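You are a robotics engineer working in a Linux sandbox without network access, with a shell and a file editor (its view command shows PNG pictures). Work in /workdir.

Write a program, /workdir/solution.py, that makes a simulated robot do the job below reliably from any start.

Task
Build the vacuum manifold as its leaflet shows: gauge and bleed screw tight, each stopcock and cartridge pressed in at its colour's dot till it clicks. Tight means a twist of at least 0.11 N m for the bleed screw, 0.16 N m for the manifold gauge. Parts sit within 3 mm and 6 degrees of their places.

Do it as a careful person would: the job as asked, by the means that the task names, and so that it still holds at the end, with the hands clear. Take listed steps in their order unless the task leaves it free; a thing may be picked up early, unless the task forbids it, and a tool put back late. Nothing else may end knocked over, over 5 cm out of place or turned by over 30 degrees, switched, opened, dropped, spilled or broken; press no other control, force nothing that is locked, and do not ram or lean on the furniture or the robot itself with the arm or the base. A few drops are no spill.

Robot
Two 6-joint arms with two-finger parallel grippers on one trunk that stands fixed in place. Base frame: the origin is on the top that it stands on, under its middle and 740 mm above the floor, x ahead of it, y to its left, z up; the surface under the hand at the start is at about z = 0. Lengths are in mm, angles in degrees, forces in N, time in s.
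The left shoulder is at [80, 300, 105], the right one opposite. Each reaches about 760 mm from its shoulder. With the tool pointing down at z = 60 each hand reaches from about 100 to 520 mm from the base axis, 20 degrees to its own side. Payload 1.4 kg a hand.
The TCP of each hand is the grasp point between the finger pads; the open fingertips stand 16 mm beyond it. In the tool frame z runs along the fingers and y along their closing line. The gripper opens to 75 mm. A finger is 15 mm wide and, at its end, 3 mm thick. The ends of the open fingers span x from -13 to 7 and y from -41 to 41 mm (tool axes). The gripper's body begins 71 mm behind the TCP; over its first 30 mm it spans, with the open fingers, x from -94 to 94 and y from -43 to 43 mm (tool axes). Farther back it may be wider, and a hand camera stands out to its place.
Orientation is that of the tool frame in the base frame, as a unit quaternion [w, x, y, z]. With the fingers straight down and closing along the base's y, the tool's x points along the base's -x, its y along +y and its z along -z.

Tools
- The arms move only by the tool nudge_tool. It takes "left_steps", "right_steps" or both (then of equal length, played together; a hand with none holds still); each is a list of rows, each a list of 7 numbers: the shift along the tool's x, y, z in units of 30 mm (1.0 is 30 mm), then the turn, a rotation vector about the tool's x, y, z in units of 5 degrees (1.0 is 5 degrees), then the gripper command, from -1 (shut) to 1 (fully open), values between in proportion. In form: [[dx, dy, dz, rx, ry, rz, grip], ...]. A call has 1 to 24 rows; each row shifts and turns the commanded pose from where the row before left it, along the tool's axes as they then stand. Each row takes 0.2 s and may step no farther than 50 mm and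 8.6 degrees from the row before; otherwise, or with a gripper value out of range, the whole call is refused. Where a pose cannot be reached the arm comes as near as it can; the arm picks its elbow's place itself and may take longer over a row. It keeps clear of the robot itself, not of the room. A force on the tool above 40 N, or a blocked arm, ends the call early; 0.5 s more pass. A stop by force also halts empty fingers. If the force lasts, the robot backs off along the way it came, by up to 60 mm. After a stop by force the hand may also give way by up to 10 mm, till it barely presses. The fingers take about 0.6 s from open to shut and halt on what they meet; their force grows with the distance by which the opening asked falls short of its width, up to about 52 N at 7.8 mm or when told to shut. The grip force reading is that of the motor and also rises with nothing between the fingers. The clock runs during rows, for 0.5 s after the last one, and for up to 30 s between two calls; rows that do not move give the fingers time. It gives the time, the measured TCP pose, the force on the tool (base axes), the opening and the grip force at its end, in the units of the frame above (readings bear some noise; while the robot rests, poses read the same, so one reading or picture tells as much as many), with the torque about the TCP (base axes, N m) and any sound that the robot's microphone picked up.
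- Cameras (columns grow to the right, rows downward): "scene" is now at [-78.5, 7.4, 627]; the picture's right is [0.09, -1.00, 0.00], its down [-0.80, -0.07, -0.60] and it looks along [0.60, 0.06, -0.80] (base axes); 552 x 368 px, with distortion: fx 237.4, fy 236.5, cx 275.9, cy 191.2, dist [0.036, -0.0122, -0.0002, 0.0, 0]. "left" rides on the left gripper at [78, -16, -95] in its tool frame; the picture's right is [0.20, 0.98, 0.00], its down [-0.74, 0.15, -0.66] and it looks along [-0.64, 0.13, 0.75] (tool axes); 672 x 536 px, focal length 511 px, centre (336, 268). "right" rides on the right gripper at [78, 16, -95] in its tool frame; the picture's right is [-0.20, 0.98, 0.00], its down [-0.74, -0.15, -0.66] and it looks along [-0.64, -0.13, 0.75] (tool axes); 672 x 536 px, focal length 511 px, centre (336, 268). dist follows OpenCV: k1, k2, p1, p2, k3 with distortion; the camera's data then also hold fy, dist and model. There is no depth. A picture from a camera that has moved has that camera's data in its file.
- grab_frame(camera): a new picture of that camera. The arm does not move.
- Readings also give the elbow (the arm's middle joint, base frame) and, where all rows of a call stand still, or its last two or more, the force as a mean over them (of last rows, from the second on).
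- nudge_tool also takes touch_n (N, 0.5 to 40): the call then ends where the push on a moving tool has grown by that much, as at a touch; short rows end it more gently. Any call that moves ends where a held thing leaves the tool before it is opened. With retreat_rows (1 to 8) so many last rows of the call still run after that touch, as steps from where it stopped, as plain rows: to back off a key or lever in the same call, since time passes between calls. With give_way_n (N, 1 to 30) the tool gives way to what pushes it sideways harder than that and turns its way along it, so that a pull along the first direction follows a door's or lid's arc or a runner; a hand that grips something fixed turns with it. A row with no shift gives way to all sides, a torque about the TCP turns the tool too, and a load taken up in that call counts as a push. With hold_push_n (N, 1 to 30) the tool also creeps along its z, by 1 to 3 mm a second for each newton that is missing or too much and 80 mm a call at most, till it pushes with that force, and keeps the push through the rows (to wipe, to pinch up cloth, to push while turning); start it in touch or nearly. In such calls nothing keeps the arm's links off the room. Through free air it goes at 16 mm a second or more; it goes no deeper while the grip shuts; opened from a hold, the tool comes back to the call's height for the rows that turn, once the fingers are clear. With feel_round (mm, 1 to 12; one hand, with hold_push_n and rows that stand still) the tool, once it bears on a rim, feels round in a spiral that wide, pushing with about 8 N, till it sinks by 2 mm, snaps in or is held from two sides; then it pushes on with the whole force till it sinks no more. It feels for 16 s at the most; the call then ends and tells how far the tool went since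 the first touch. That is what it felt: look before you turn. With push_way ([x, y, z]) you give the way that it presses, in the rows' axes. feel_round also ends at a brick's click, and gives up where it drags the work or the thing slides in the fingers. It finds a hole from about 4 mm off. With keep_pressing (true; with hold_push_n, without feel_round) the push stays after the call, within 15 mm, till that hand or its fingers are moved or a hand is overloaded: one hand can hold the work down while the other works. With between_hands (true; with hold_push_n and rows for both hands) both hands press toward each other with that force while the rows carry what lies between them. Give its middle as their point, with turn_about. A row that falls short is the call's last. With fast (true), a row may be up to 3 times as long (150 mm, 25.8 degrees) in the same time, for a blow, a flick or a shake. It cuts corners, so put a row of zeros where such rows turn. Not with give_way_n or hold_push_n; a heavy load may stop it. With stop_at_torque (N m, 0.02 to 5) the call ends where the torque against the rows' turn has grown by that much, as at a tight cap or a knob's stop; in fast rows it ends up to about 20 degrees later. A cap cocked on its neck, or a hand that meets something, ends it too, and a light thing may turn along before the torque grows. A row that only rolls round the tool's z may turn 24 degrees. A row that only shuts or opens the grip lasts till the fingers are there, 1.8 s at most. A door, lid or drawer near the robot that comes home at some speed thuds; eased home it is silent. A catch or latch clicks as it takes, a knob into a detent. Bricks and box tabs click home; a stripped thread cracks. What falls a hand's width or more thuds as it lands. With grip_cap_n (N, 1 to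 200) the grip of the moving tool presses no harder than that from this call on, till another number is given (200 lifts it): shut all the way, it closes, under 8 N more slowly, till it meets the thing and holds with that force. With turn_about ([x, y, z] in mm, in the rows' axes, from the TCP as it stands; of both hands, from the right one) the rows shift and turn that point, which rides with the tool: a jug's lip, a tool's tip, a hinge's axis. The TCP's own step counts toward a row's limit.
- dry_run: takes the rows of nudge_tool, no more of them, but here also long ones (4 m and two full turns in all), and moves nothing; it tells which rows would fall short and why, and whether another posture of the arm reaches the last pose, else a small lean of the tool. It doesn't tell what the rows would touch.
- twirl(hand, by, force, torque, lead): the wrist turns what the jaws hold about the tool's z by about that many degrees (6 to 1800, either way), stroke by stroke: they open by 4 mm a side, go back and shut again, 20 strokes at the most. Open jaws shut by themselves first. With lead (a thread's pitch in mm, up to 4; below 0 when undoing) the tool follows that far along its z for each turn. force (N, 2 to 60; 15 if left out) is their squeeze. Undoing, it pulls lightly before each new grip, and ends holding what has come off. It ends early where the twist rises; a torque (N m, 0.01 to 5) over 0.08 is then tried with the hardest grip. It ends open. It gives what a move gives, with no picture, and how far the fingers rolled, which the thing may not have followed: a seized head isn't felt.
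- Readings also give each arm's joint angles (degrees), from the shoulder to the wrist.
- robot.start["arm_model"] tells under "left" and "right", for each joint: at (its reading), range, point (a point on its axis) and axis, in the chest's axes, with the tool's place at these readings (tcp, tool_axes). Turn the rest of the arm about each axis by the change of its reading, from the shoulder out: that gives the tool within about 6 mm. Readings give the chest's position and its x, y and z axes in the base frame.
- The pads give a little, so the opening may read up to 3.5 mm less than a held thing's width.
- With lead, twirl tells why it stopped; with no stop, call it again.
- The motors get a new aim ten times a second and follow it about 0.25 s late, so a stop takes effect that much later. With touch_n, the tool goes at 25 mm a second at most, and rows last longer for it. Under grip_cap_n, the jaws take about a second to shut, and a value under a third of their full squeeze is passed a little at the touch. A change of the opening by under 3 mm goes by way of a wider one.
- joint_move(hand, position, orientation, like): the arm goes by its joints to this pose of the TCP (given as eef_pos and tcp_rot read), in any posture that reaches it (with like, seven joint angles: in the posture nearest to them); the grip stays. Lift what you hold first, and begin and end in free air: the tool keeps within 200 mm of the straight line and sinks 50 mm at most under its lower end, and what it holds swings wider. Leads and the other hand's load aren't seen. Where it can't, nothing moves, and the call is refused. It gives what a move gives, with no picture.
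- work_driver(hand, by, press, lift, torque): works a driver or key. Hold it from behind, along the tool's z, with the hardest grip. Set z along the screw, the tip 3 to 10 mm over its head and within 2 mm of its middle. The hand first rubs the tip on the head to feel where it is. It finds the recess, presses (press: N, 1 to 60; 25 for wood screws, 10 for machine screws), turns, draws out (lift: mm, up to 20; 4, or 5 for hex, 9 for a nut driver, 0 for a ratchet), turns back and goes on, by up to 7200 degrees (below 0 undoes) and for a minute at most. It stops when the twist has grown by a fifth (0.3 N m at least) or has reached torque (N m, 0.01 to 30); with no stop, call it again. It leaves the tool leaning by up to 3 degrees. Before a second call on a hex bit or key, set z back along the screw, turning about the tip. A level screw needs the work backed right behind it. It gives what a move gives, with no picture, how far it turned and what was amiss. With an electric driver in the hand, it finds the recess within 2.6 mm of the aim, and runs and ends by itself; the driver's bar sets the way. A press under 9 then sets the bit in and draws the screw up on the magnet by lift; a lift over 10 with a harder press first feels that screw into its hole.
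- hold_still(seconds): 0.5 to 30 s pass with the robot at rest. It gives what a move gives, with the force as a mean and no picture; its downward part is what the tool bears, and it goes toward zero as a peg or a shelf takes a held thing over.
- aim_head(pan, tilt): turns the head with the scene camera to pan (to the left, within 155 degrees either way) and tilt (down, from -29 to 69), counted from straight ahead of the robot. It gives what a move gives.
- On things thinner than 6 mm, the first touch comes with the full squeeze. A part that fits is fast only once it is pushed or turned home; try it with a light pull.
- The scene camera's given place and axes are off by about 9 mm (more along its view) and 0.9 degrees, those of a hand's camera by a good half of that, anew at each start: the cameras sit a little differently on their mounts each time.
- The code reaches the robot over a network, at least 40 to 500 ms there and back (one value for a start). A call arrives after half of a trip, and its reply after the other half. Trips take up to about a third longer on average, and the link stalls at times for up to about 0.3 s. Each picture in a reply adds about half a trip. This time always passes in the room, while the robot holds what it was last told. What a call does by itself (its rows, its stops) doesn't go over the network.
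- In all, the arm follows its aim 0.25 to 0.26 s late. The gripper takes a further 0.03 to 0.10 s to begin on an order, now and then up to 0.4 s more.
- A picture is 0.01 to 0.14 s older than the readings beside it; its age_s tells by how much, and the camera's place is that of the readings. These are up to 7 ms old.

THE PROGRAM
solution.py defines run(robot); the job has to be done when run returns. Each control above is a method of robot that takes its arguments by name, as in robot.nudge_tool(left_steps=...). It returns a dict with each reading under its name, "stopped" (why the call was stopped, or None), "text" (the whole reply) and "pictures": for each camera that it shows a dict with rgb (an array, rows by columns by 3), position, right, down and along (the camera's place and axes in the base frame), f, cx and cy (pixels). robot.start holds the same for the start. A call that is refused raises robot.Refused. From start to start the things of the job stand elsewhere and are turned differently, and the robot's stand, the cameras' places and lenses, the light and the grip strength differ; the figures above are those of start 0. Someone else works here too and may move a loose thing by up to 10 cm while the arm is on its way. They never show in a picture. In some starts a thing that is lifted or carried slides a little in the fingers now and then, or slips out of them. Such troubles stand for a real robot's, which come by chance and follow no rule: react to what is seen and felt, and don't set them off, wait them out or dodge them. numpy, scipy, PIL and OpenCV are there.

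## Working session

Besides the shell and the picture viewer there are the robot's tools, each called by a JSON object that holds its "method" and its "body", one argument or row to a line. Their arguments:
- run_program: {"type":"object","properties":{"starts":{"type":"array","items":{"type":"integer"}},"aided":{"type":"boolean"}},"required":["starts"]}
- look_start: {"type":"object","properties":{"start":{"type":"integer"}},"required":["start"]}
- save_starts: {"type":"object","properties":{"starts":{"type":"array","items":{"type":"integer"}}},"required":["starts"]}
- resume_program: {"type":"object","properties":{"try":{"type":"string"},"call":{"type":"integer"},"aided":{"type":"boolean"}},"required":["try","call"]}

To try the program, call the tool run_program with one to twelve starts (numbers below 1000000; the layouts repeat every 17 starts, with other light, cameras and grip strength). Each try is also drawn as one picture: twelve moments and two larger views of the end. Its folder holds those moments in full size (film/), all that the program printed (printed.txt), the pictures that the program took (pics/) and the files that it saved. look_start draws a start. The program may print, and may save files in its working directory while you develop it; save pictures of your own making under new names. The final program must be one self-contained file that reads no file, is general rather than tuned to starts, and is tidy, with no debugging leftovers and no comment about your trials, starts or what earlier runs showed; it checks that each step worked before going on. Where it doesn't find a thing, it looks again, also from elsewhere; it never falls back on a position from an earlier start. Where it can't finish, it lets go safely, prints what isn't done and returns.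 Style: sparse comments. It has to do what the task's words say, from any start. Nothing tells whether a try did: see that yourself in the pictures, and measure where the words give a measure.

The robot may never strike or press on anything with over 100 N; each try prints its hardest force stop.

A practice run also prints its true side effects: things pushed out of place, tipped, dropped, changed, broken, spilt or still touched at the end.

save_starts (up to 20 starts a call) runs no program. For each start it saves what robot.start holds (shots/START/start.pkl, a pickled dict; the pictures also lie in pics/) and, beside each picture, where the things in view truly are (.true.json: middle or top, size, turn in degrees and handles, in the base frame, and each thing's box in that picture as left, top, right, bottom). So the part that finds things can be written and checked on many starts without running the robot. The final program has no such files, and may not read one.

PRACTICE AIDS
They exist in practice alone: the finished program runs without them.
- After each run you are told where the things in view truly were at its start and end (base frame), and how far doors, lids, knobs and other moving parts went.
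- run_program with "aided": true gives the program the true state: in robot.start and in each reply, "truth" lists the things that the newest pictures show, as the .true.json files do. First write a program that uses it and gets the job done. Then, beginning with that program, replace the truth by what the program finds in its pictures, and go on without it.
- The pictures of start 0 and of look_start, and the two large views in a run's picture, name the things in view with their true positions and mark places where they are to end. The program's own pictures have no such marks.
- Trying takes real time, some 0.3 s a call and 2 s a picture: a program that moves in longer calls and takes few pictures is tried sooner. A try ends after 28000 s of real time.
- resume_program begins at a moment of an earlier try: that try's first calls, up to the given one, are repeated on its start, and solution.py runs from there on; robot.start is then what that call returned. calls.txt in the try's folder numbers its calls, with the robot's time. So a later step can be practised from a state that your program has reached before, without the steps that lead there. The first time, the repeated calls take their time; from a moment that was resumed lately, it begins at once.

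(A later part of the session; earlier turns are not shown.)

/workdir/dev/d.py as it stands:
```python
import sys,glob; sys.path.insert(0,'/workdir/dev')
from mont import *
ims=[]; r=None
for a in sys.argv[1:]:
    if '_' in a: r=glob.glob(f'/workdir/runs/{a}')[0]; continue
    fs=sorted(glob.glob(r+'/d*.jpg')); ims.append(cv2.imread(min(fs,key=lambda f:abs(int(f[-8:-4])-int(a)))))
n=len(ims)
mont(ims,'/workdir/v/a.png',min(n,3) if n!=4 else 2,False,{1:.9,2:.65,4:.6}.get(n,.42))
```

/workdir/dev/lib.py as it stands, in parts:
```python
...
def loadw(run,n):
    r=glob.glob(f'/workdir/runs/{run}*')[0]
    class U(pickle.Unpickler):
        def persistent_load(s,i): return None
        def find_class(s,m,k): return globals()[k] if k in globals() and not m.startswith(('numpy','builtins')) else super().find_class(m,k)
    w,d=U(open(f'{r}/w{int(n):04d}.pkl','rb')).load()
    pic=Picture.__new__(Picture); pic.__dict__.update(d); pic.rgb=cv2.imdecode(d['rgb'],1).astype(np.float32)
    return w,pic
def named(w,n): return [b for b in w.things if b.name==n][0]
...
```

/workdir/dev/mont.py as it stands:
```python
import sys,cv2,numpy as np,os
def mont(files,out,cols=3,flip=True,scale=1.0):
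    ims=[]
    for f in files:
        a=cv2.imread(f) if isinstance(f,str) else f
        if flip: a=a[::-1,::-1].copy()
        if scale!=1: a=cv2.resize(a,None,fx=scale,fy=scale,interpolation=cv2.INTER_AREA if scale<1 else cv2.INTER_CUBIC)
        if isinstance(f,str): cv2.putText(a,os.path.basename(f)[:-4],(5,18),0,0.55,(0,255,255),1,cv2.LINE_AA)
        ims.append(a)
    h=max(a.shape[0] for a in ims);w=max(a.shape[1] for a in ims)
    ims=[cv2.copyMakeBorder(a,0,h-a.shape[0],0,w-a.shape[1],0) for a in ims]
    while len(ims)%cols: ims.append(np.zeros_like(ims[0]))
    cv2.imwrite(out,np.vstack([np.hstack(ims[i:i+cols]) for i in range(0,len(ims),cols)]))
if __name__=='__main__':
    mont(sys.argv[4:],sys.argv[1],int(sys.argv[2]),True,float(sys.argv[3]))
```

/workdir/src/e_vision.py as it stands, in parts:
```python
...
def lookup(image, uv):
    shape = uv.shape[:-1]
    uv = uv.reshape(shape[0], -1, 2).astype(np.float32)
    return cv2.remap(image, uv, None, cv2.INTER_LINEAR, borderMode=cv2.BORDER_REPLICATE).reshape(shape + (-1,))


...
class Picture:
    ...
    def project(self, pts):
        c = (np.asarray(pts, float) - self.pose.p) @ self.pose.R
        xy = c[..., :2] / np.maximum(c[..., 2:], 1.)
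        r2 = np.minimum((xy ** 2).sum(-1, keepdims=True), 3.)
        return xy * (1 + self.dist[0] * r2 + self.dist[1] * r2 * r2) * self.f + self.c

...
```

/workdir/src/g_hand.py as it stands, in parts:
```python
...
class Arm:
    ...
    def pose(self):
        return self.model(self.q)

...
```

View /workdir/v/a.png

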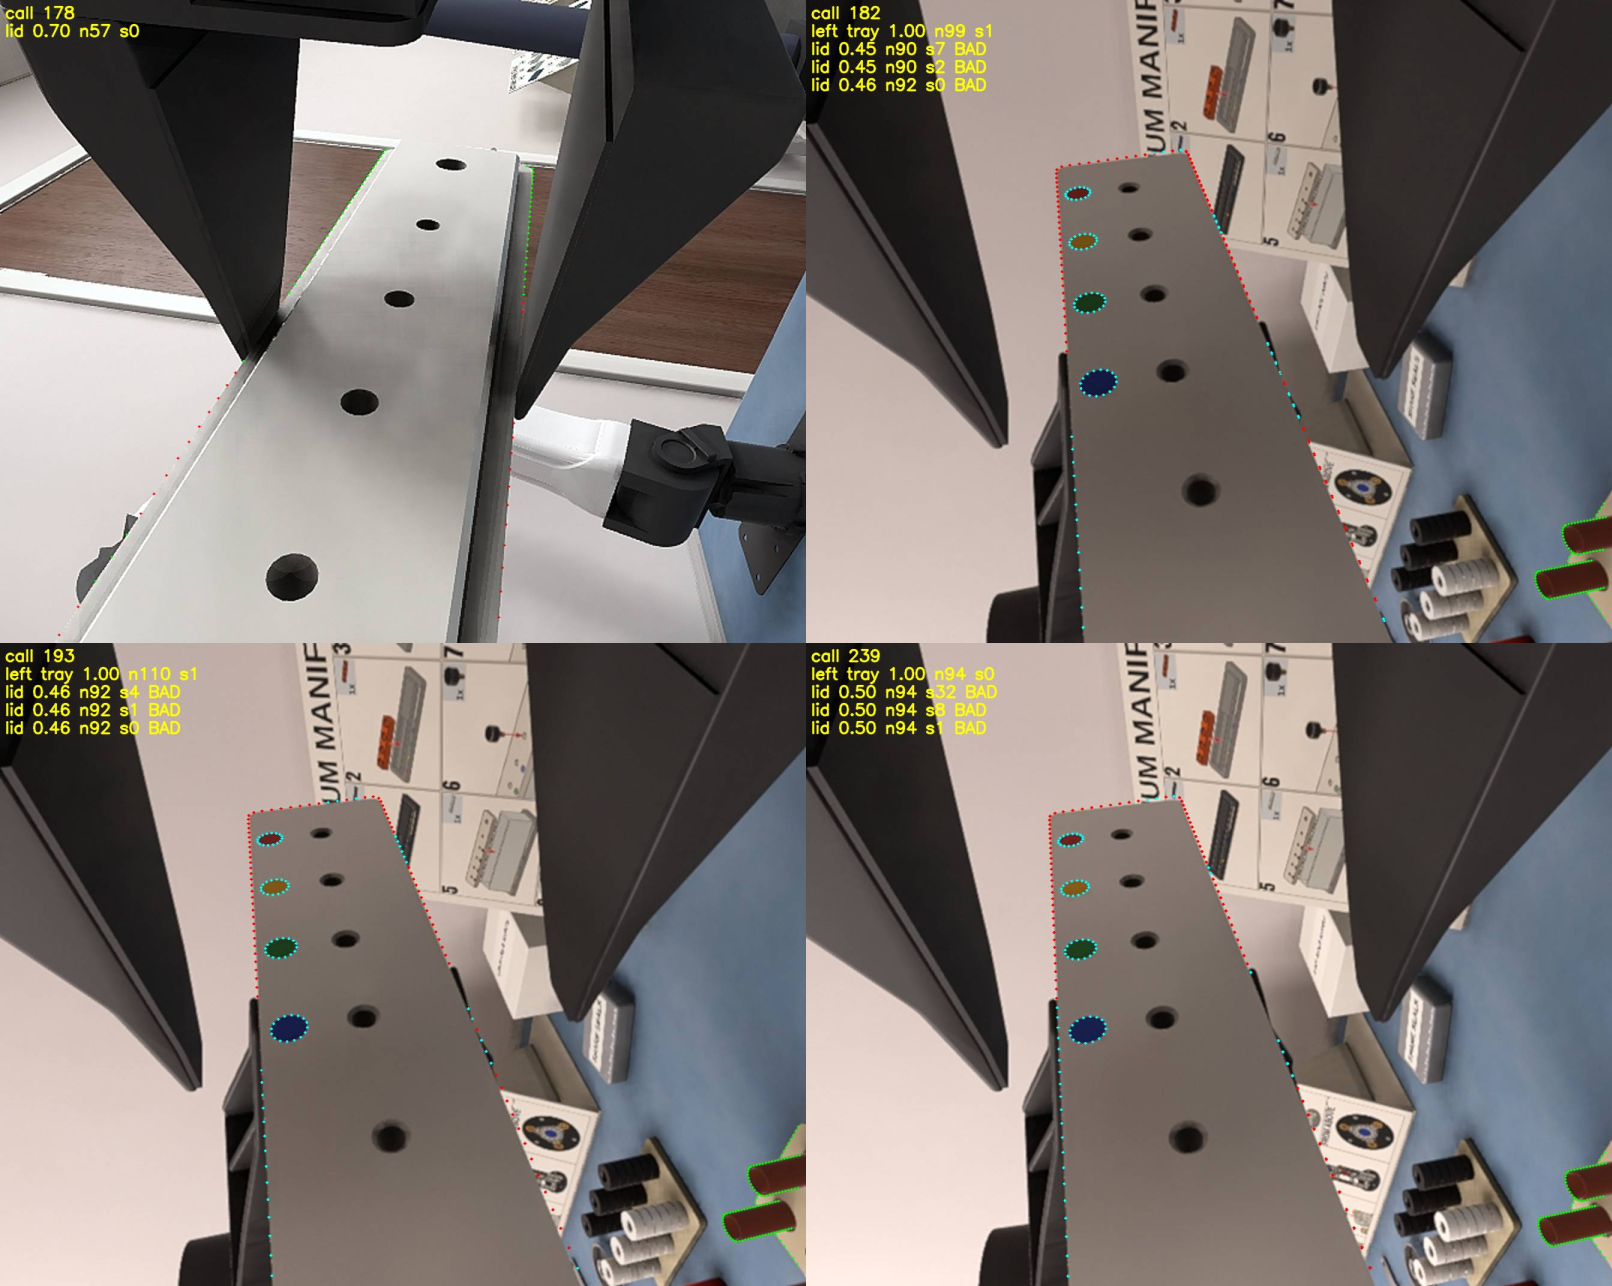

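```bash
cd /workdir && for s in 18 19 20 21 22 23 24 25 26; do echo == $s; grep -E "TRUE|FOUND|INDUCED|SEATED|trying|FAILED" runs/026_start$s/printed.txt | cut -c1-110 | head -14; done; ls runs/026_start21; ls runs/026_start21/pics | grep png | tr '\n' ' ' | cut -c1-1500; cat dev/lib.py; cat src/c_shapes.py | sed -n 40,153p
```

```text
== 18
[85] INDUCED [14. 33. 32.]
[91] TRUE [23. 99.  9.] tilt 180 yaw -93.0
[100] FOUND lid [19. 96. 15.] 167
[111] the fingers missed the lid; trying again
[116] TRUE [21. 98.  9.] tilt 180 yaw -94.0
[131] FOUND lid [23. 73. 30.] 98
[138] no grasp for the lid; trying again
[142] TRUE [ 20. 101.   9.] tilt 180 yaw -94.0
[151] FOUND lid [21. 82. 31.] 101
[158] no grasp for the lid; trying again
[162] TRUE [ 20. 103.   9.] tilt 180 yaw -94.0
[171] FOUND lid [22. 83. 31.] 100
[178] no grasp for the lid; trying again
[182] TRUE [ 20. 105.   9.] tilt 180 yaw -94.0
== 19
[58] the chamber slipped out of the left hand; trying again
[66] TRUE [-62. 108.   9.] tilt 0 yaw -85.0
[76] FOUND chamber [ 0.  0. 48.] 0
[121] INDUCED [18. 26. 33.]
[127] TRUE [ 11. 109.   9.] tilt 180 yaw -98.0
[136] FOUND lid [ 15. 106.   9.] 179
[146] the lid slipped out of the right hand; trying again
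[151] TRUE [ 13. 108.   9.] tilt 180 yaw -98.0
[160] FOUND lid [ 16. 105.   9.] 179
[173] the lid slipped out of the right hand; trying again
[177] TRUE [ -1. 117.   9.] tilt 180 yaw -91.0
[187] FOUND lid [  2. 114.   9.] 180
[206] the right hand cannot make out the lid; trying again
[217] the right hand cannot make out the lid; trying again
== 20
[104] INDUCED [ 4. 59. 28.]
[110] TRUE [12. 60. 15.] tilt 17 yaw -90.0
[120] FOUND lid [10. 59. 15.] 17
[120] no grasp for the lid; trying again
[126] no grasp for the lid; trying again
[128] no grasp for the lid; trying again
[130] no grasp for the lid; trying again
[132] no grasp for the lid; trying again
[133] no grasp for the lid; trying again
[134] no grasp for the lid; trying again
[135] no grasp for the lid; trying again
[136] FAILED Trouble('the lid could not be fitted') [11. 60. 15.] tilt 17 yaw -90.0
== 21
[87] INDUCED [-8. 31. 38.]
[93] TRUE [-8. 98.  9.] tilt 180 yaw -93.0
[108] FOUND lid [32. 88. 30.] 81
[113] no grasp for the lid; trying again
[117] TRUE [ -8. 100.   9.] tilt 180 yaw -93.0
[127] FOUND lid [-24.  93.  36.] 144
[133] no grasp for the lid; trying again
[137] TRUE [ -8. 101.   9.] tilt 180 yaw -93.0
[146] FOUND lid [19. 83. 29.] 92
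[149] the right arm cannot reach [441. -69.  68.]; trying again
[160] no grasp for the lid; trying again
[164] TRUE [ -8. 102.   9.] tilt 180 yaw -93.0
[173] FOUND lid [23. 83. 35.] 158
[185] the lid is not where it was; trying again
== 22
[90] INDUCED [ 3. 40. 32.]
[96] TRUE [ 5. 78. 15.] tilt 171 yaw -97.0
[105] FOUND lid [ 3. 80. 14.] 174
[110] no grasp for the lid; trying again
[115] TRUE [ 20. 114.  14.] tilt 169 yaw -112.0
[124] FOUND lid [ -9. 107.  23.] 152
[130] no grasp for the lid; trying again
[134] TRUE [ 20. 114.  14.] tilt 169 yaw -112.0
[143] FOUND lid [-12. 109.  29.] 77
[146] the left arm cannot reach [473.  21.  66.]; trying again
[150] no grasp for the lid; trying again
[151] no grasp for the lid; trying again
[152] no grasp for the lid; trying again
[153] no grasp for the lid; trying again
== 23
[90] INDUCED [ 5. 63. 32.]
[95] TRUE [-11. 100.   9.] tilt 180 yaw -83.0
[106] FOUND lid [-11.  95.  17.] 163
[112] no grasp for the lid; trying again
[116] TRUE [-12. 103.   9.] tilt 180 yaw -83.0
[127] FOUND lid [-32.  90.  37.] 141
[133] no grasp for the lid; trying again
[137] TRUE [-12. 104.   9.] tilt 180 yaw -83.0
[148] FOUND lid [-41.  88.  37.] 139
[154] no grasp for the lid; trying again
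[158] TRUE [-13. 105.   9.] tilt 180 yaw -83.0
[169] FOUND lid [-33.  89.  37.] 141
[175] no grasp for the lid; trying again
[179] TRUE [-13. 105.   9.] tilt 180 yaw -83.0
== 24
[90] INDUCED [15. 56. 37.]
[95] TRUE [18. 70. 15.] tilt 170 yaw -96.0
[136] FOUND lid [-40. 240.  27.] 145
[136] no grasp for the lid; trying again
[141] no grasp for the lid; trying again
[143] no grasp for the lid; trying again
[145] no grasp for the lid; trying again
[147] no grasp for the lid; trying again
[149] no grasp for the lid; trying again
[151] no grasp for the lid; trying again
[153] no grasp for the lid; trying again
[154] FAILED Trouble('the lid could not be fitted') [18. 70. 15.] tilt 170 yaw -96.0
== 25
[92] INDUCED [-2. 33. 28.]
[98] TRUE [-7. 97.  9.] tilt 180 yaw -94.0
[113] FOUND lid [-4. 96. 15.] 168
[120] no grasp for the lid; trying again
[124] TRUE [-7. 97.  9.] tilt 180 yaw -94.0
[139] FOUND lid [ 66. 283.  32.] 121
[139] no grasp for the lid; trying again
[143] no grasp for the lid; trying again
[144] no grasp for the lid; trying again
[145] no grasp for the lid; trying again
[146] no grasp for the lid; trying again
[147] no grasp for the lid; trying again
[148] no grasp for the lid; trying again
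[149] FAILED Trouble('the lid could not be fitted') [-7. 97.  9.] tilt 180 yaw -94.0
== 26
[83] the chamber cannot be made out in the hand; trying again
[119] INDUCED [-11.  28.  34.]
[125] TRUE [-15. 161.   9.] tilt 180 yaw -91.0
[134] FOUND lid [-15. 161.   9.] 180
[149] the lid cannot be made out in the hand; trying again
[158] the left hand cannot make out the lid; trying again
[169] the left hand cannot make out the lid; trying again
[210] SEATED [ 0. -1. 87.] tilt 0 yaw -88.0
[225] INDUCED [-24.  45.  33.]
[230] TRUE [-37. 141.   9.] tilt 180 yaw -76.0
[239] FOUND lid [-36. 141.   9.] 180
[254] the lid cannot be made out in the hand; trying again
[266] the right hand cannot make out the lid; trying again
[281] the right hand cannot make out the lid; trying again
calls.txt
ck_chamber.pkl
ck_end.pkl
ck_lid0.pkl
d0002.jpg
d0003.jpg
d0008.jpg
d0011.jpg
d0014.jpg
d0017.jpg
d0020.jpg
d0025.jpg
d0028.jpg
d0031.jpg
d0034.jpg
d0037.jpg
d0042.jpg
d0043.jpg
d0046.jpg
d0048.jpg
d0055.jpg
d0058.jpg
d0061.jpg
d0063.jpg
d0064.jpg
d0071.jpg
d0072.jpg
d0077.jpg
d0079.jpg
d0084.jpg
d0092.jpg
d0099.jpg
d0102.jpg
d0105.jpg
d0108.jpg
d0111.jpg
d0116.jpg
d0123.jpg
d0127.jpg
d0130.jpg
d0136.jpg
d0143.jpg
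d0146.jpg
d0149.jpg
d0153.jpg
d0154.jpg
d0157.jpg
d0163.jpg
d0170.jpg
d0173.jpg
d0179.jpg
d0182.jpg
d0185.jpg
d0188.jpg
d0195.jpg
d0198.jpg
d0201.jpg
d0205.jpg
d0208.jpg
d0214.jpg
d0221.jpg
d0224.jpg
d0227.jpg
film
film.png
log.pkl
notes.txt
pics
printed.txt
solution.py
w0002.pkl
w0003.pkl
w0008.pkl
w0011.pkl
w0014.pkl
w0017.pkl
w0020.pkl
w0025.pkl
w0028.pkl
w0031.pkl
w0034.pkl
w0037.pkl
w0042.pkl
w0043.pkl
w0046.pkl
w0048.pkl
w0055.pkl
w0058.pkl
w0061.pkl
w0063.pkl
w0064.pkl
w0071.pkl
w0072.pkl
w0077.pkl
w0079.pkl
w0084.pkl
w0092.pkl
w0099.pkl
w0102.pkl
w0105.pkl
w0108.pkl
w0111.pkl
w0116.pkl
w0123.pkl
w0127.pkl
w0130.pkl
w0136.pkl
w0143.pkl
w0146.pkl
w0149.pkl
w0153.pkl
w0154.pkl
w0157.pkl
w0163.pkl
w0170.pkl
w0173.pkl
w0179.pkl
w0182.pkl
w0185.pkl
w0188.pkl
w0195.pkl
w0198.pkl
w0201.pkl
w0205.pkl
w0208.pkl
w0214.pkl
w0221.pkl
w0224.pkl
w0227.pkl
000_left.png 000_right.png 000_scene.png 001_scene.png 002_left.png 004_right.png 010_right.png 014_right.png 017_right.png 021_right.png 025_right.png 031_left.png 035_left.png 039_left.png 042_left.png 046_left.png 052_right.png 053_scene.png 057_right.png 059_right.png 068_right.png 072_right.png 075_left.png 078_right.png 079_left.png 088_right.png 089_scene.png 095_right.png 097_right.png 103_right.png 112_scene.png 113_scene.png 116_scene.png 120_right.png 123_right.png 127_right.png 130_right.png 134_right.png 140_scene.png 141_scene.png 144_scene.png 147_right.png 152_right.png 156_right.png 162_scene.png 163_scene.png 166_scene.png 169_right.png 173_right.png 177_right.png 181_scene.png 182_scene.png 185_right.png 192_scene.png 193_scene.png 196_scene.png 199_right.png 202_right.png 209_left.png 212_scene.png 215_left.png 218_scene.png 219_scene.png 222_scene.png 225_right.png 228_right.png 232_right.png 236_scene.png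 239_right.png 245_scene.png 246_scene.png 249_scene.png 252_right.png 255_right.png 259_right.png 263_scene.png 
import glob,pickle,sys,time,json
sys.path.insert(0,'/workdir/dev')
from mont import mont
for _f in sorted(glob.glob('/workdir/src/*.py')): exec(compile(open(_f).read(),_f,'exec'))
np.set_printoptions(precision=2,suppress=True,linewidth=200)
def loadw(run,n):
    r=glob.glob(f'/workdir/runs/{run}*')[0]
    class U(pickle.Unpickler):
        def persistent_load(s,i): return None
        def find_class(s,m,k): return globals()[k] if k in globals() and not m.startswith(('numpy','builtins')) else super().find_class(m,k)
    w,d=U(open(f'{r}/w{int(n):04d}.pkl','rb')).load()
    pic=Picture.__new__(Picture); pic.__dict__.update(d); pic.rgb=cv2.imdecode(d['rgb'],1).astype(np.float32)
    return w,pic
def named(w,n): return [b for b in w.things if b.name==n][0]
def side_view(pic,pose,half=22,z0=-6,z1=50,k=9):
    """rectify onto the plane through the axis facing the camera"""
    e=unit((pose.inv()@pic.pose.p)*[1,1,0]); t=np.cross(Z,e)
    xs,zs=np.meshgrid(np.arange(-half,half,1/k),np.arange(z1,z0,-1/k))
    a=lookup(pic.rgb,pic.project(pose@(xs[...,None]*t+zs[...,None]*Z)))
    a=(255*(a/255)**.7).astype(np.uint8)[:,:,::-1].copy()
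    for z in range(-5,z1,5):
        y=int((z1-z)*k); cv2.line(a,(0,y),(14,y),(0,255,0),1); cv2.putText(a,str(z),(16,y+4),0,.4,(0,255,255))
    for x in range(-20,21,5): cv2.line(a,(int((x+half)*k),a.shape[0]-10),(int((x+half)*k),a.shape[0]),(0,255,0),1)
    return a
def note(*a): print('   ',*a)
def loadck(run,name):
    r=glob.glob(f'/workdir/runs/{run}*')[0]
    class U(pickle.Unpickler):
        def persistent_load(s,i): return None
        def find_class(s,m,k): return globals()[k] if k in globals() and not m.startswith(('numpy','builtins')) else super().find_class(m,k)
    return U(open(f'{r}/ck_{name}.pkl','rb')).load()[0]
        slope[np.abs(slope) < 1e-9] = 1e-9
        t = (self.offsets - self.normals @ origin) / slope
        enter = np.where(slope < 0, t, -np.inf).max(1)
        leave = np.where(slope > 0, t, np.inf).min(1)
        if self.pane is not None:
            leave[(np.abs(rays @ self.pane) > .33) | (leave - enter < 12)] = -np.inf
        if self.radius:
            a = np.maximum((rays[:, :2] ** 2).sum(1), 1e-12)
            b = rays[:, :2] @ origin[:2]
            square = b * b - a * (origin[:2] @ origin[:2] - self.radius ** 2)
            root = np.sqrt(np.maximum(square, 0))
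            enter = np.maximum(enter, (-b - root) / a)
            leave = np.where(square > 0, np.minimum(leave, (-b + root) / a), -np.inf)
        return np.where((enter < leave) & (enter > 0), enter, np.inf)


class Shape:
    """The edges of a thing with the colours on their two sides, its solids and points on its skin.

    An edge point has the normals a and b of the faces that meet there. A rim shows as an outline or
    a crease, a mark is painted on the face a, and a limb is the moving outline of a round side.
    The thing counts as seen where a picture shows the share need of its edges.
    """
    RIM, MARK, LIMB, WIRE = range(4)

    def __init__(self, need=.6):
        self.need = need
        self.edges = {}
        self.solids = []
        self.skin = np.zeros((0, 3))

    def add(self, kind, pts, a, b, inner, outer=None, weight=1., owner=-1, radius=0., crease=0., thick=40.):
        n = len(pts)
        new = dict(kind=kind, weight=weight, owner=owner, radius=radius, crease=crease, thick=thick)
        new = {k: np.full(n, v) for k, v in new.items()}
        for k, v in dict(p=pts, a=a, b=b, inner=inner, outer=(-1, -1, -1) if outer is None else outer).items():
            new[k] = np.broadcast_to(np.asarray(v, float), (n, 3))
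        for k, v in new.items():
            self.edges[k] = np.concatenate([self.edges[k], v]) if k in self.edges else v

    def solid(self, solid, skin=()):
        self.solids.append(solid)
        self.skin = np.vstack([self.skin, *skin])
        return len(self.solids) - 1

    def gap(self, pts):
        return np.min([solid.distance(pts) for solid in self.solids], axis=0)

    def box(self, x, y, lx, ly, z0, z1, colour, step=12., pane=None):
        offsets = [x + lx / 2, y + ly / 2, z1, lx / 2 - x, ly / 2 - y, -z0]
        ring = outline(x, y, lx, ly, 1, step)[0]
        solid = Solid(np.vstack([np.eye(3), -np.eye(3)]), offsets, colour, pane=pane)
        return self.solid(solid, [ring + Z * z0, ring + Z * z1])

    def hull(self, corners, colour):
        hull = ConvexHull(corners)
        planes = np.unique(hull.equations.round(4), axis=0)
        pairs = {tuple(sorted(pair)) for s in hull.simplices for pair in (s[:2], s[1:], s[::2])}
        skin = [np.linspace(corners[i], corners[j], 2 + int(norm(corners[i] - corners[j]) / 14)) for i, j in pairs]
        return self.solid(Solid(planes[:, :3], -planes[:, 3], colour), [np.unique(np.vstack(skin).round(2), axis=0)])

    def slab(self, lx, ly, r, z0, z1, colour, top=1., foot=.5, crease=.5, step=4.):
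        own = self.box(0, 0, lx, ly, z0, z1, colour)
        pts, out = outline(0, 0, lx, ly, r, step)
        self.add(self.RIM, pts + Z * z1, Z, out, colour, weight=top, owner=own, crease=crease)
        self.add(self.RIM, pts + Z * z0, -Z, out, colour, weight=foot, owner=own)

    def block(self, centre, size, colour, step=2.):
        half = np.diag(size) / 2
        own = self.box(*centre[:2], *size[:2], centre[2] - size[2] / 2, centre[2] + size[2] / 2, colour, 3)
        for k, i, j in itertools.product(range(3), (1, -1), (1, -1)):
            a, b, count = i * half[k - 1], j * half[k - 2], int(size[k] / step)
            pts = centre + a + b + np.outer(np.linspace(-1, 1, count + 2)[1:-1], half[k])
            self.add(self.RIM, pts, unit(a), unit(b), colour, owner=own, thick=min(size))

    def drum(self, r, z0, z1, colour, top=1., foot=1., limb=1., step=2., thick=None):
        ring = outline(0, 0, 2 * r, 2 * r, r, 10)[0][::2]
        own = self.solid(Solid([Z, -Z], [z1, -z0], colour, r), [ring + Z * z0, ring + Z * z1])
        common = dict(owner=own, thick=thick or 2 * r)
        pts, out = outline(0, 0, 2 * r, 2 * r, r, step)
        self.add(self.RIM, pts + Z * z1, Z, out, colour, weight=top, **common)
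        self.add(self.RIM, pts + Z * z0, -Z, out, colour, weight=foot, **common)
        count = max(1, int((z1 - z0) / step))
        axis = Z * (z0 + (z1 - z0) * (np.arange(count)[:, None] + .5) / count)
        for side in (1, -1):
            self.add(self.LIMB, axis, Z * side, Z, colour, weight=limb, radius=r, **common)

    def boss(self, r, end, z, wall, colour, wall_colour):
        """A drum along y that stands out of a round wall as far as its end."""
        way, out = Y * np.sign(end), outline(0, 0, 2 * r, 2 * r, r, 1.5)[1][:, [0, 2, 1]]
        rim, joint = (out * r + Z * z + way * y for y in (abs(end), np.sqrt(wall ** 2 - (out[:, :1] * r) ** 2)))
        own = self.solid(Solid([way, -way, *out], [abs(end), -r, *(r + z * out[:, 2])], colour), [rim[::3]])
        self.add(self.RIM, rim, way, out, colour, owner=own)
        self.add(self.MARK, joint, unit(joint * [1, 1, 0]), out, np.multiply(colour, .7), wall_colour)
        for side in (1, -1):
            axis = Z * z + way * np.arange(abs(end) - 1, r, -1.5)[:, None]
            self.add(self.LIMB, axis, Y * side, Z, colour, owner=own, radius=r)

    def mark(self, x, y, lx, ly, r, z, inner, outer, weight=1., step=2.5, owner=-1):
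        pts, out = outline(x, y, lx, ly, r, step)
        self.add(self.MARK, pts + Z * z, Z, out, inner, outer, weight, owner, thick=min(lx, ly))

    def disc(self, x, y, r, z, inner, outer, weight=1., owner=-1):
        self.mark(x, y, 2 * r, 2 * r, r, z, inner, outer, weight, owner=owner)

    def band(self, r, z, below, above, weight=1.):
        pts, out = outline(0, 0, 2 * r, 2 * r, r, 2.)
        self.add(self.MARK, pts + Z * z, out, Z, below, above, weight)

    def wire(self, start, end, outward, inner, outer, count, weight=1.):
        along = unit(end - start)
        b = unit(outward - along * (along @ outward))
        pts = start + (end - start) * np.linspace(.12, .88, count)[:, None]
        self.add(self.WIRE, pts, np.cross(along, b), b, inner, outer, weight)
```

```bash
cd /workdir && python dev/d.py 026_start21 99 102 108 026_start23 103 106 026_start18 97 100 026_start24 102 105 026_start25 104 107 026_start20 120; grep -n examined runs/026_start2[145]/notes.txt | cut -c1-150 | head -30
```

```text
runs/026_start21/notes.txt:21:  [102] examined 0.62 0.58 [389.4 -79.   36. ] 156.1 True
runs/026_start21/notes.txt:24:  [108] examined 0.98 0.90 [397.9 -79.   29.7] 81.2 True
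runs/026_start21/notes.txt:30:  [127] examined 0.63 0.87 [394.3 -22.8  33.9] 144.0 True
runs/026_start21/notes.txt:36:  [146] examined 0.62 0.89 [388.8 -65.8  29.2] 91.6 True
runs/026_start21/notes.txt:43:  [173] examined 0.63 0.78 [385.6 -69.5  33.4] 158.1 True
runs/026_start21/notes.txt:51:  [198] examined 0.62 0.81 [389.2 -65.6  29.3] 87.1 True
runs/026_start21/notes.txt:58:  [224] examined 0.62 0.72 [386.8 -61.   29.1] 91.0 True
runs/026_start24/notes.txt:23:  [104] examined 0.98 0.67 [349.3   6.   35.2] 95.9 True
runs/026_start24/notes.txt:25:  [115] examined 0.89 0.66 [247.7 -22.4  44. ] 131.9 True
runs/026_start24/notes.txt:28:  [125] examined 0.93 0.60 [381.3 -12.3  29.4] 76.0 True
runs/026_start24/notes.txt:30:  [136] examined 0.99 0.94 [552.7  32.5  24.8] 144.6 True
runs/026_start25/notes.txt:23:  [107] examined 0.61 0.71 [400.1  10.   36.3] 146.2 True
runs/026_start25/notes.txt:25:  [113] examined 0.96 0.91 [397.6 -23.9  12.7] 167.7 True
runs/026_start25/notes.txt:31:  [133] examined 0.62 0.68 [383.  -15.7  29.3] 113.7 True
runs/026_start25/notes.txt:32:  [139] examined 1.00 0.87 [585.8 -96.6  30.1] 121.2 True
```

View /workdir/v/a.png

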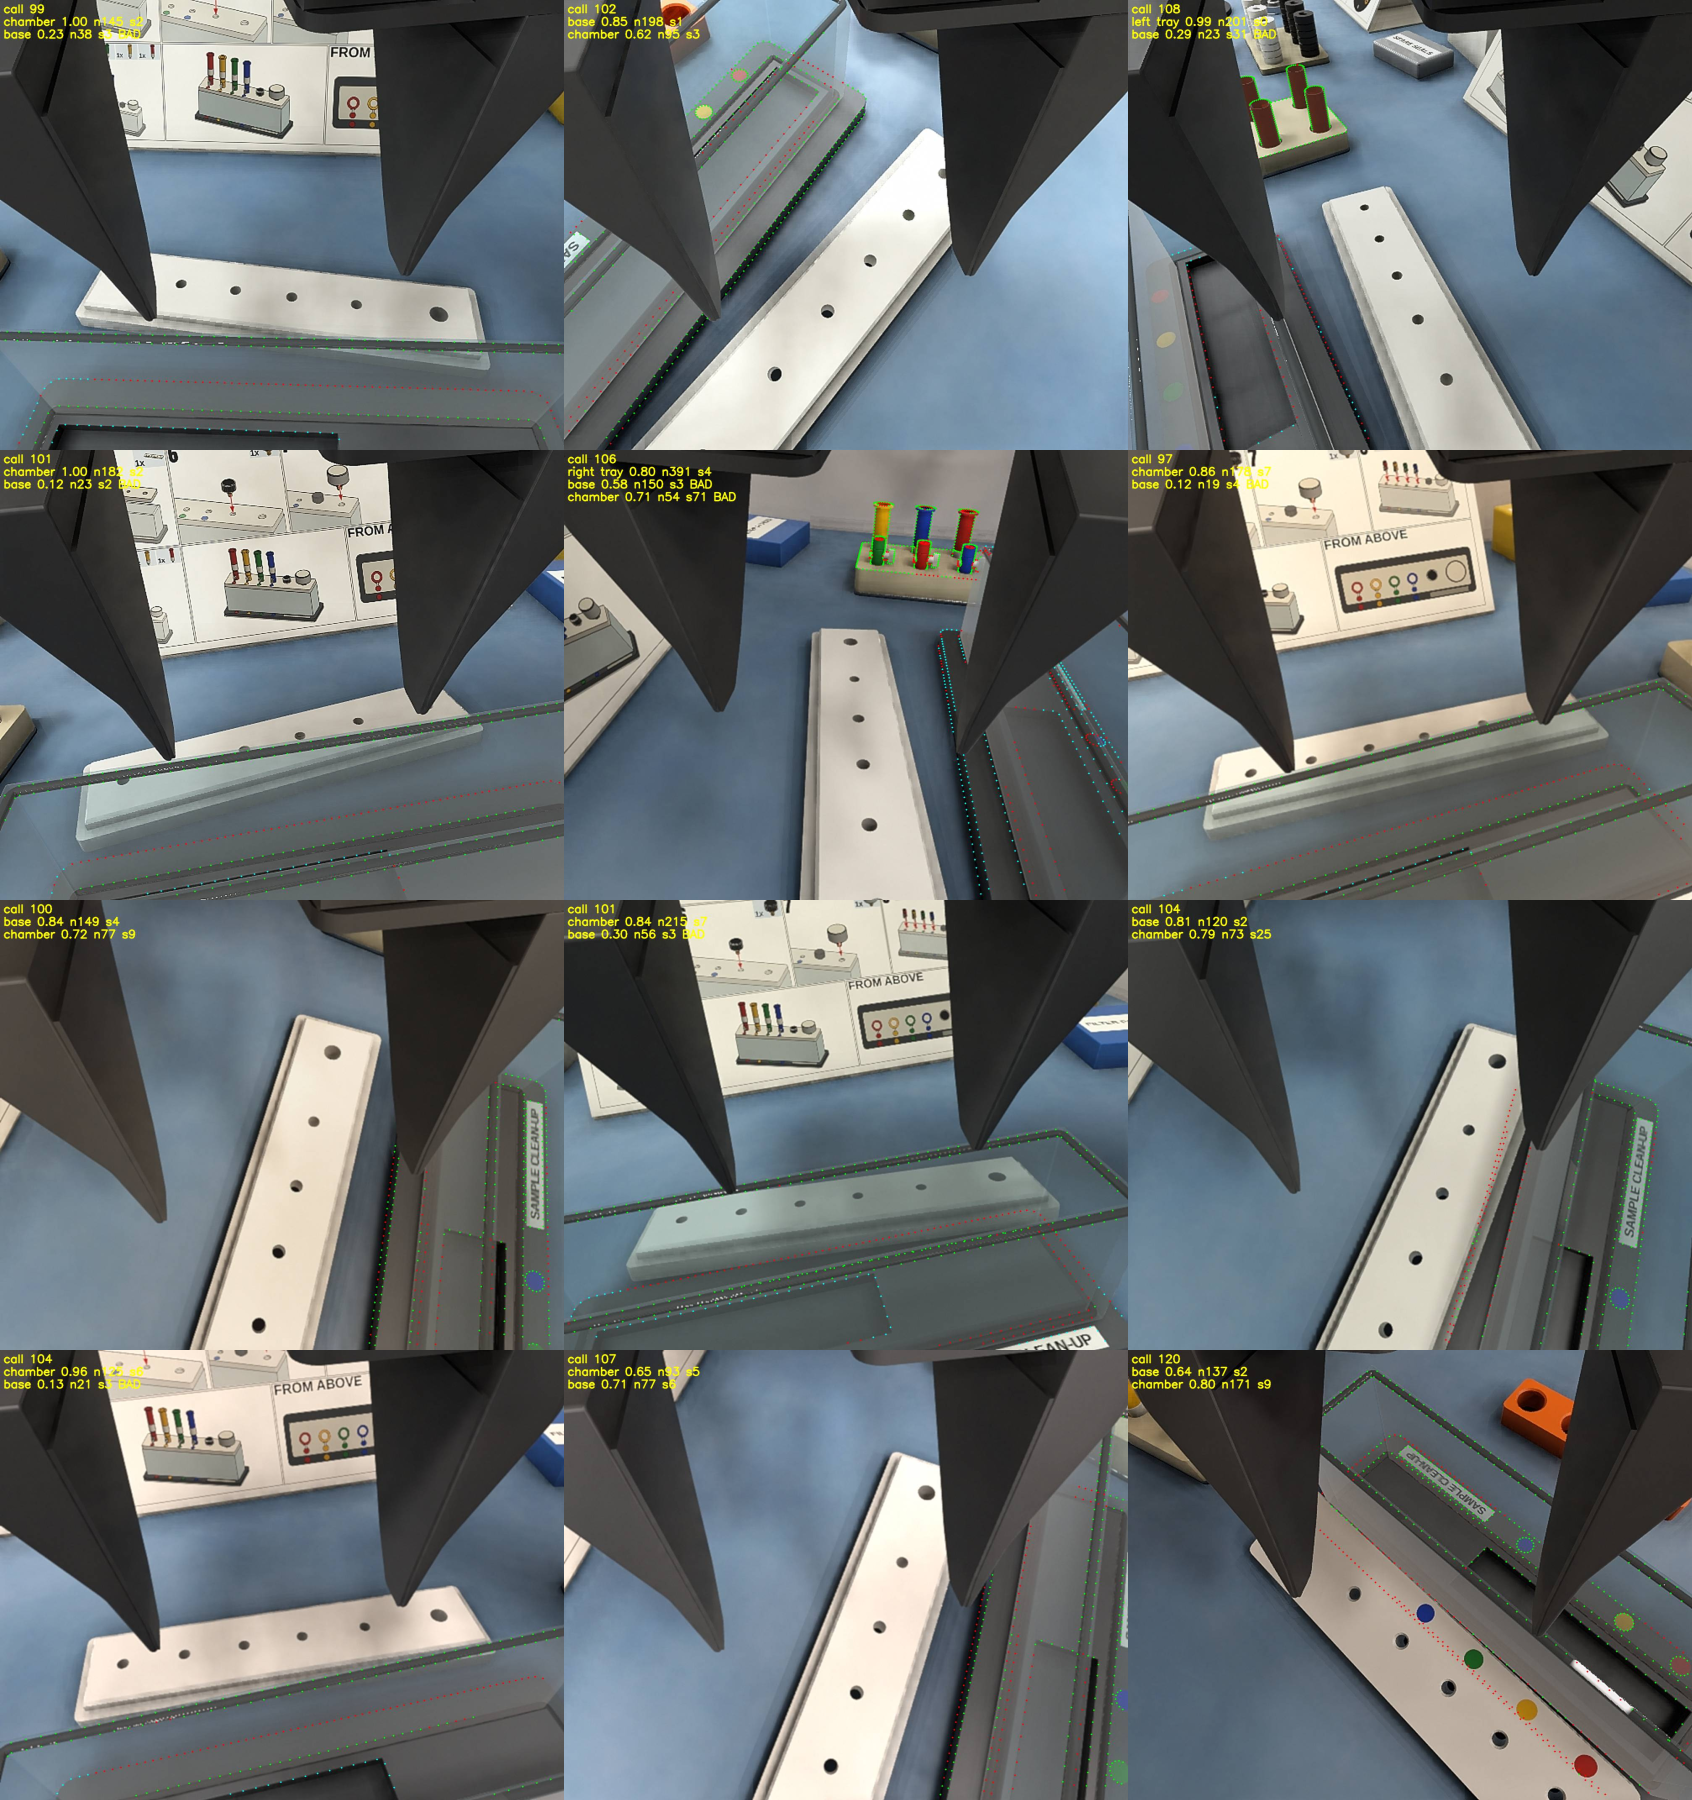

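```bash
cd /workdir && cat > dev/v3.py <<'E'
from lib import *
ims=[]
for run,n in (('026_start17',167),('026_start17',169),('026_start26',139),('026_start26',244)):
    fs=sorted(glob.glob(f'/workdir/runs/{run}/w*.pkl')); n=int(min(fs,key=lambda f:abs(int(f[-8:-4])-n))[-8:-4])
    w,p=loadw(run,n); p.pose=p.camera.pose; lid=named(w,'lid'); k=6
    xs,ys=np.meshgrid(np.arange(-135,135,1/k),np.arange(-35,35,1/k))
    a=lookup(p.rgb,p.project(lid.pose@np.stack([xs,ys,0*xs],-1))).astype(np.uint8)[:,:,::-1].copy()
    for x,r in ((-99,3.5),(-63,3.5),(-27,3.5),(9,3.5),(49,3),(98,5)): cv2.circle(a,(int((x+135)*k),35*k),int(r*k),(0,255,0),1)
    cv2.rectangle(a,(int(14.5*k),int(10.5*k)),(int(255.5*k),int(59.5*k)),(0,0,255),1)
    ims.append(a)
cv2.imwrite('/workdir/v/a.png',cv2.resize(np.vstack(ims),None,fx=.75,fy=.75,interpolation=cv2.INTER_AREA))
E
python dev/v3.py
```

```text
(no output)
```

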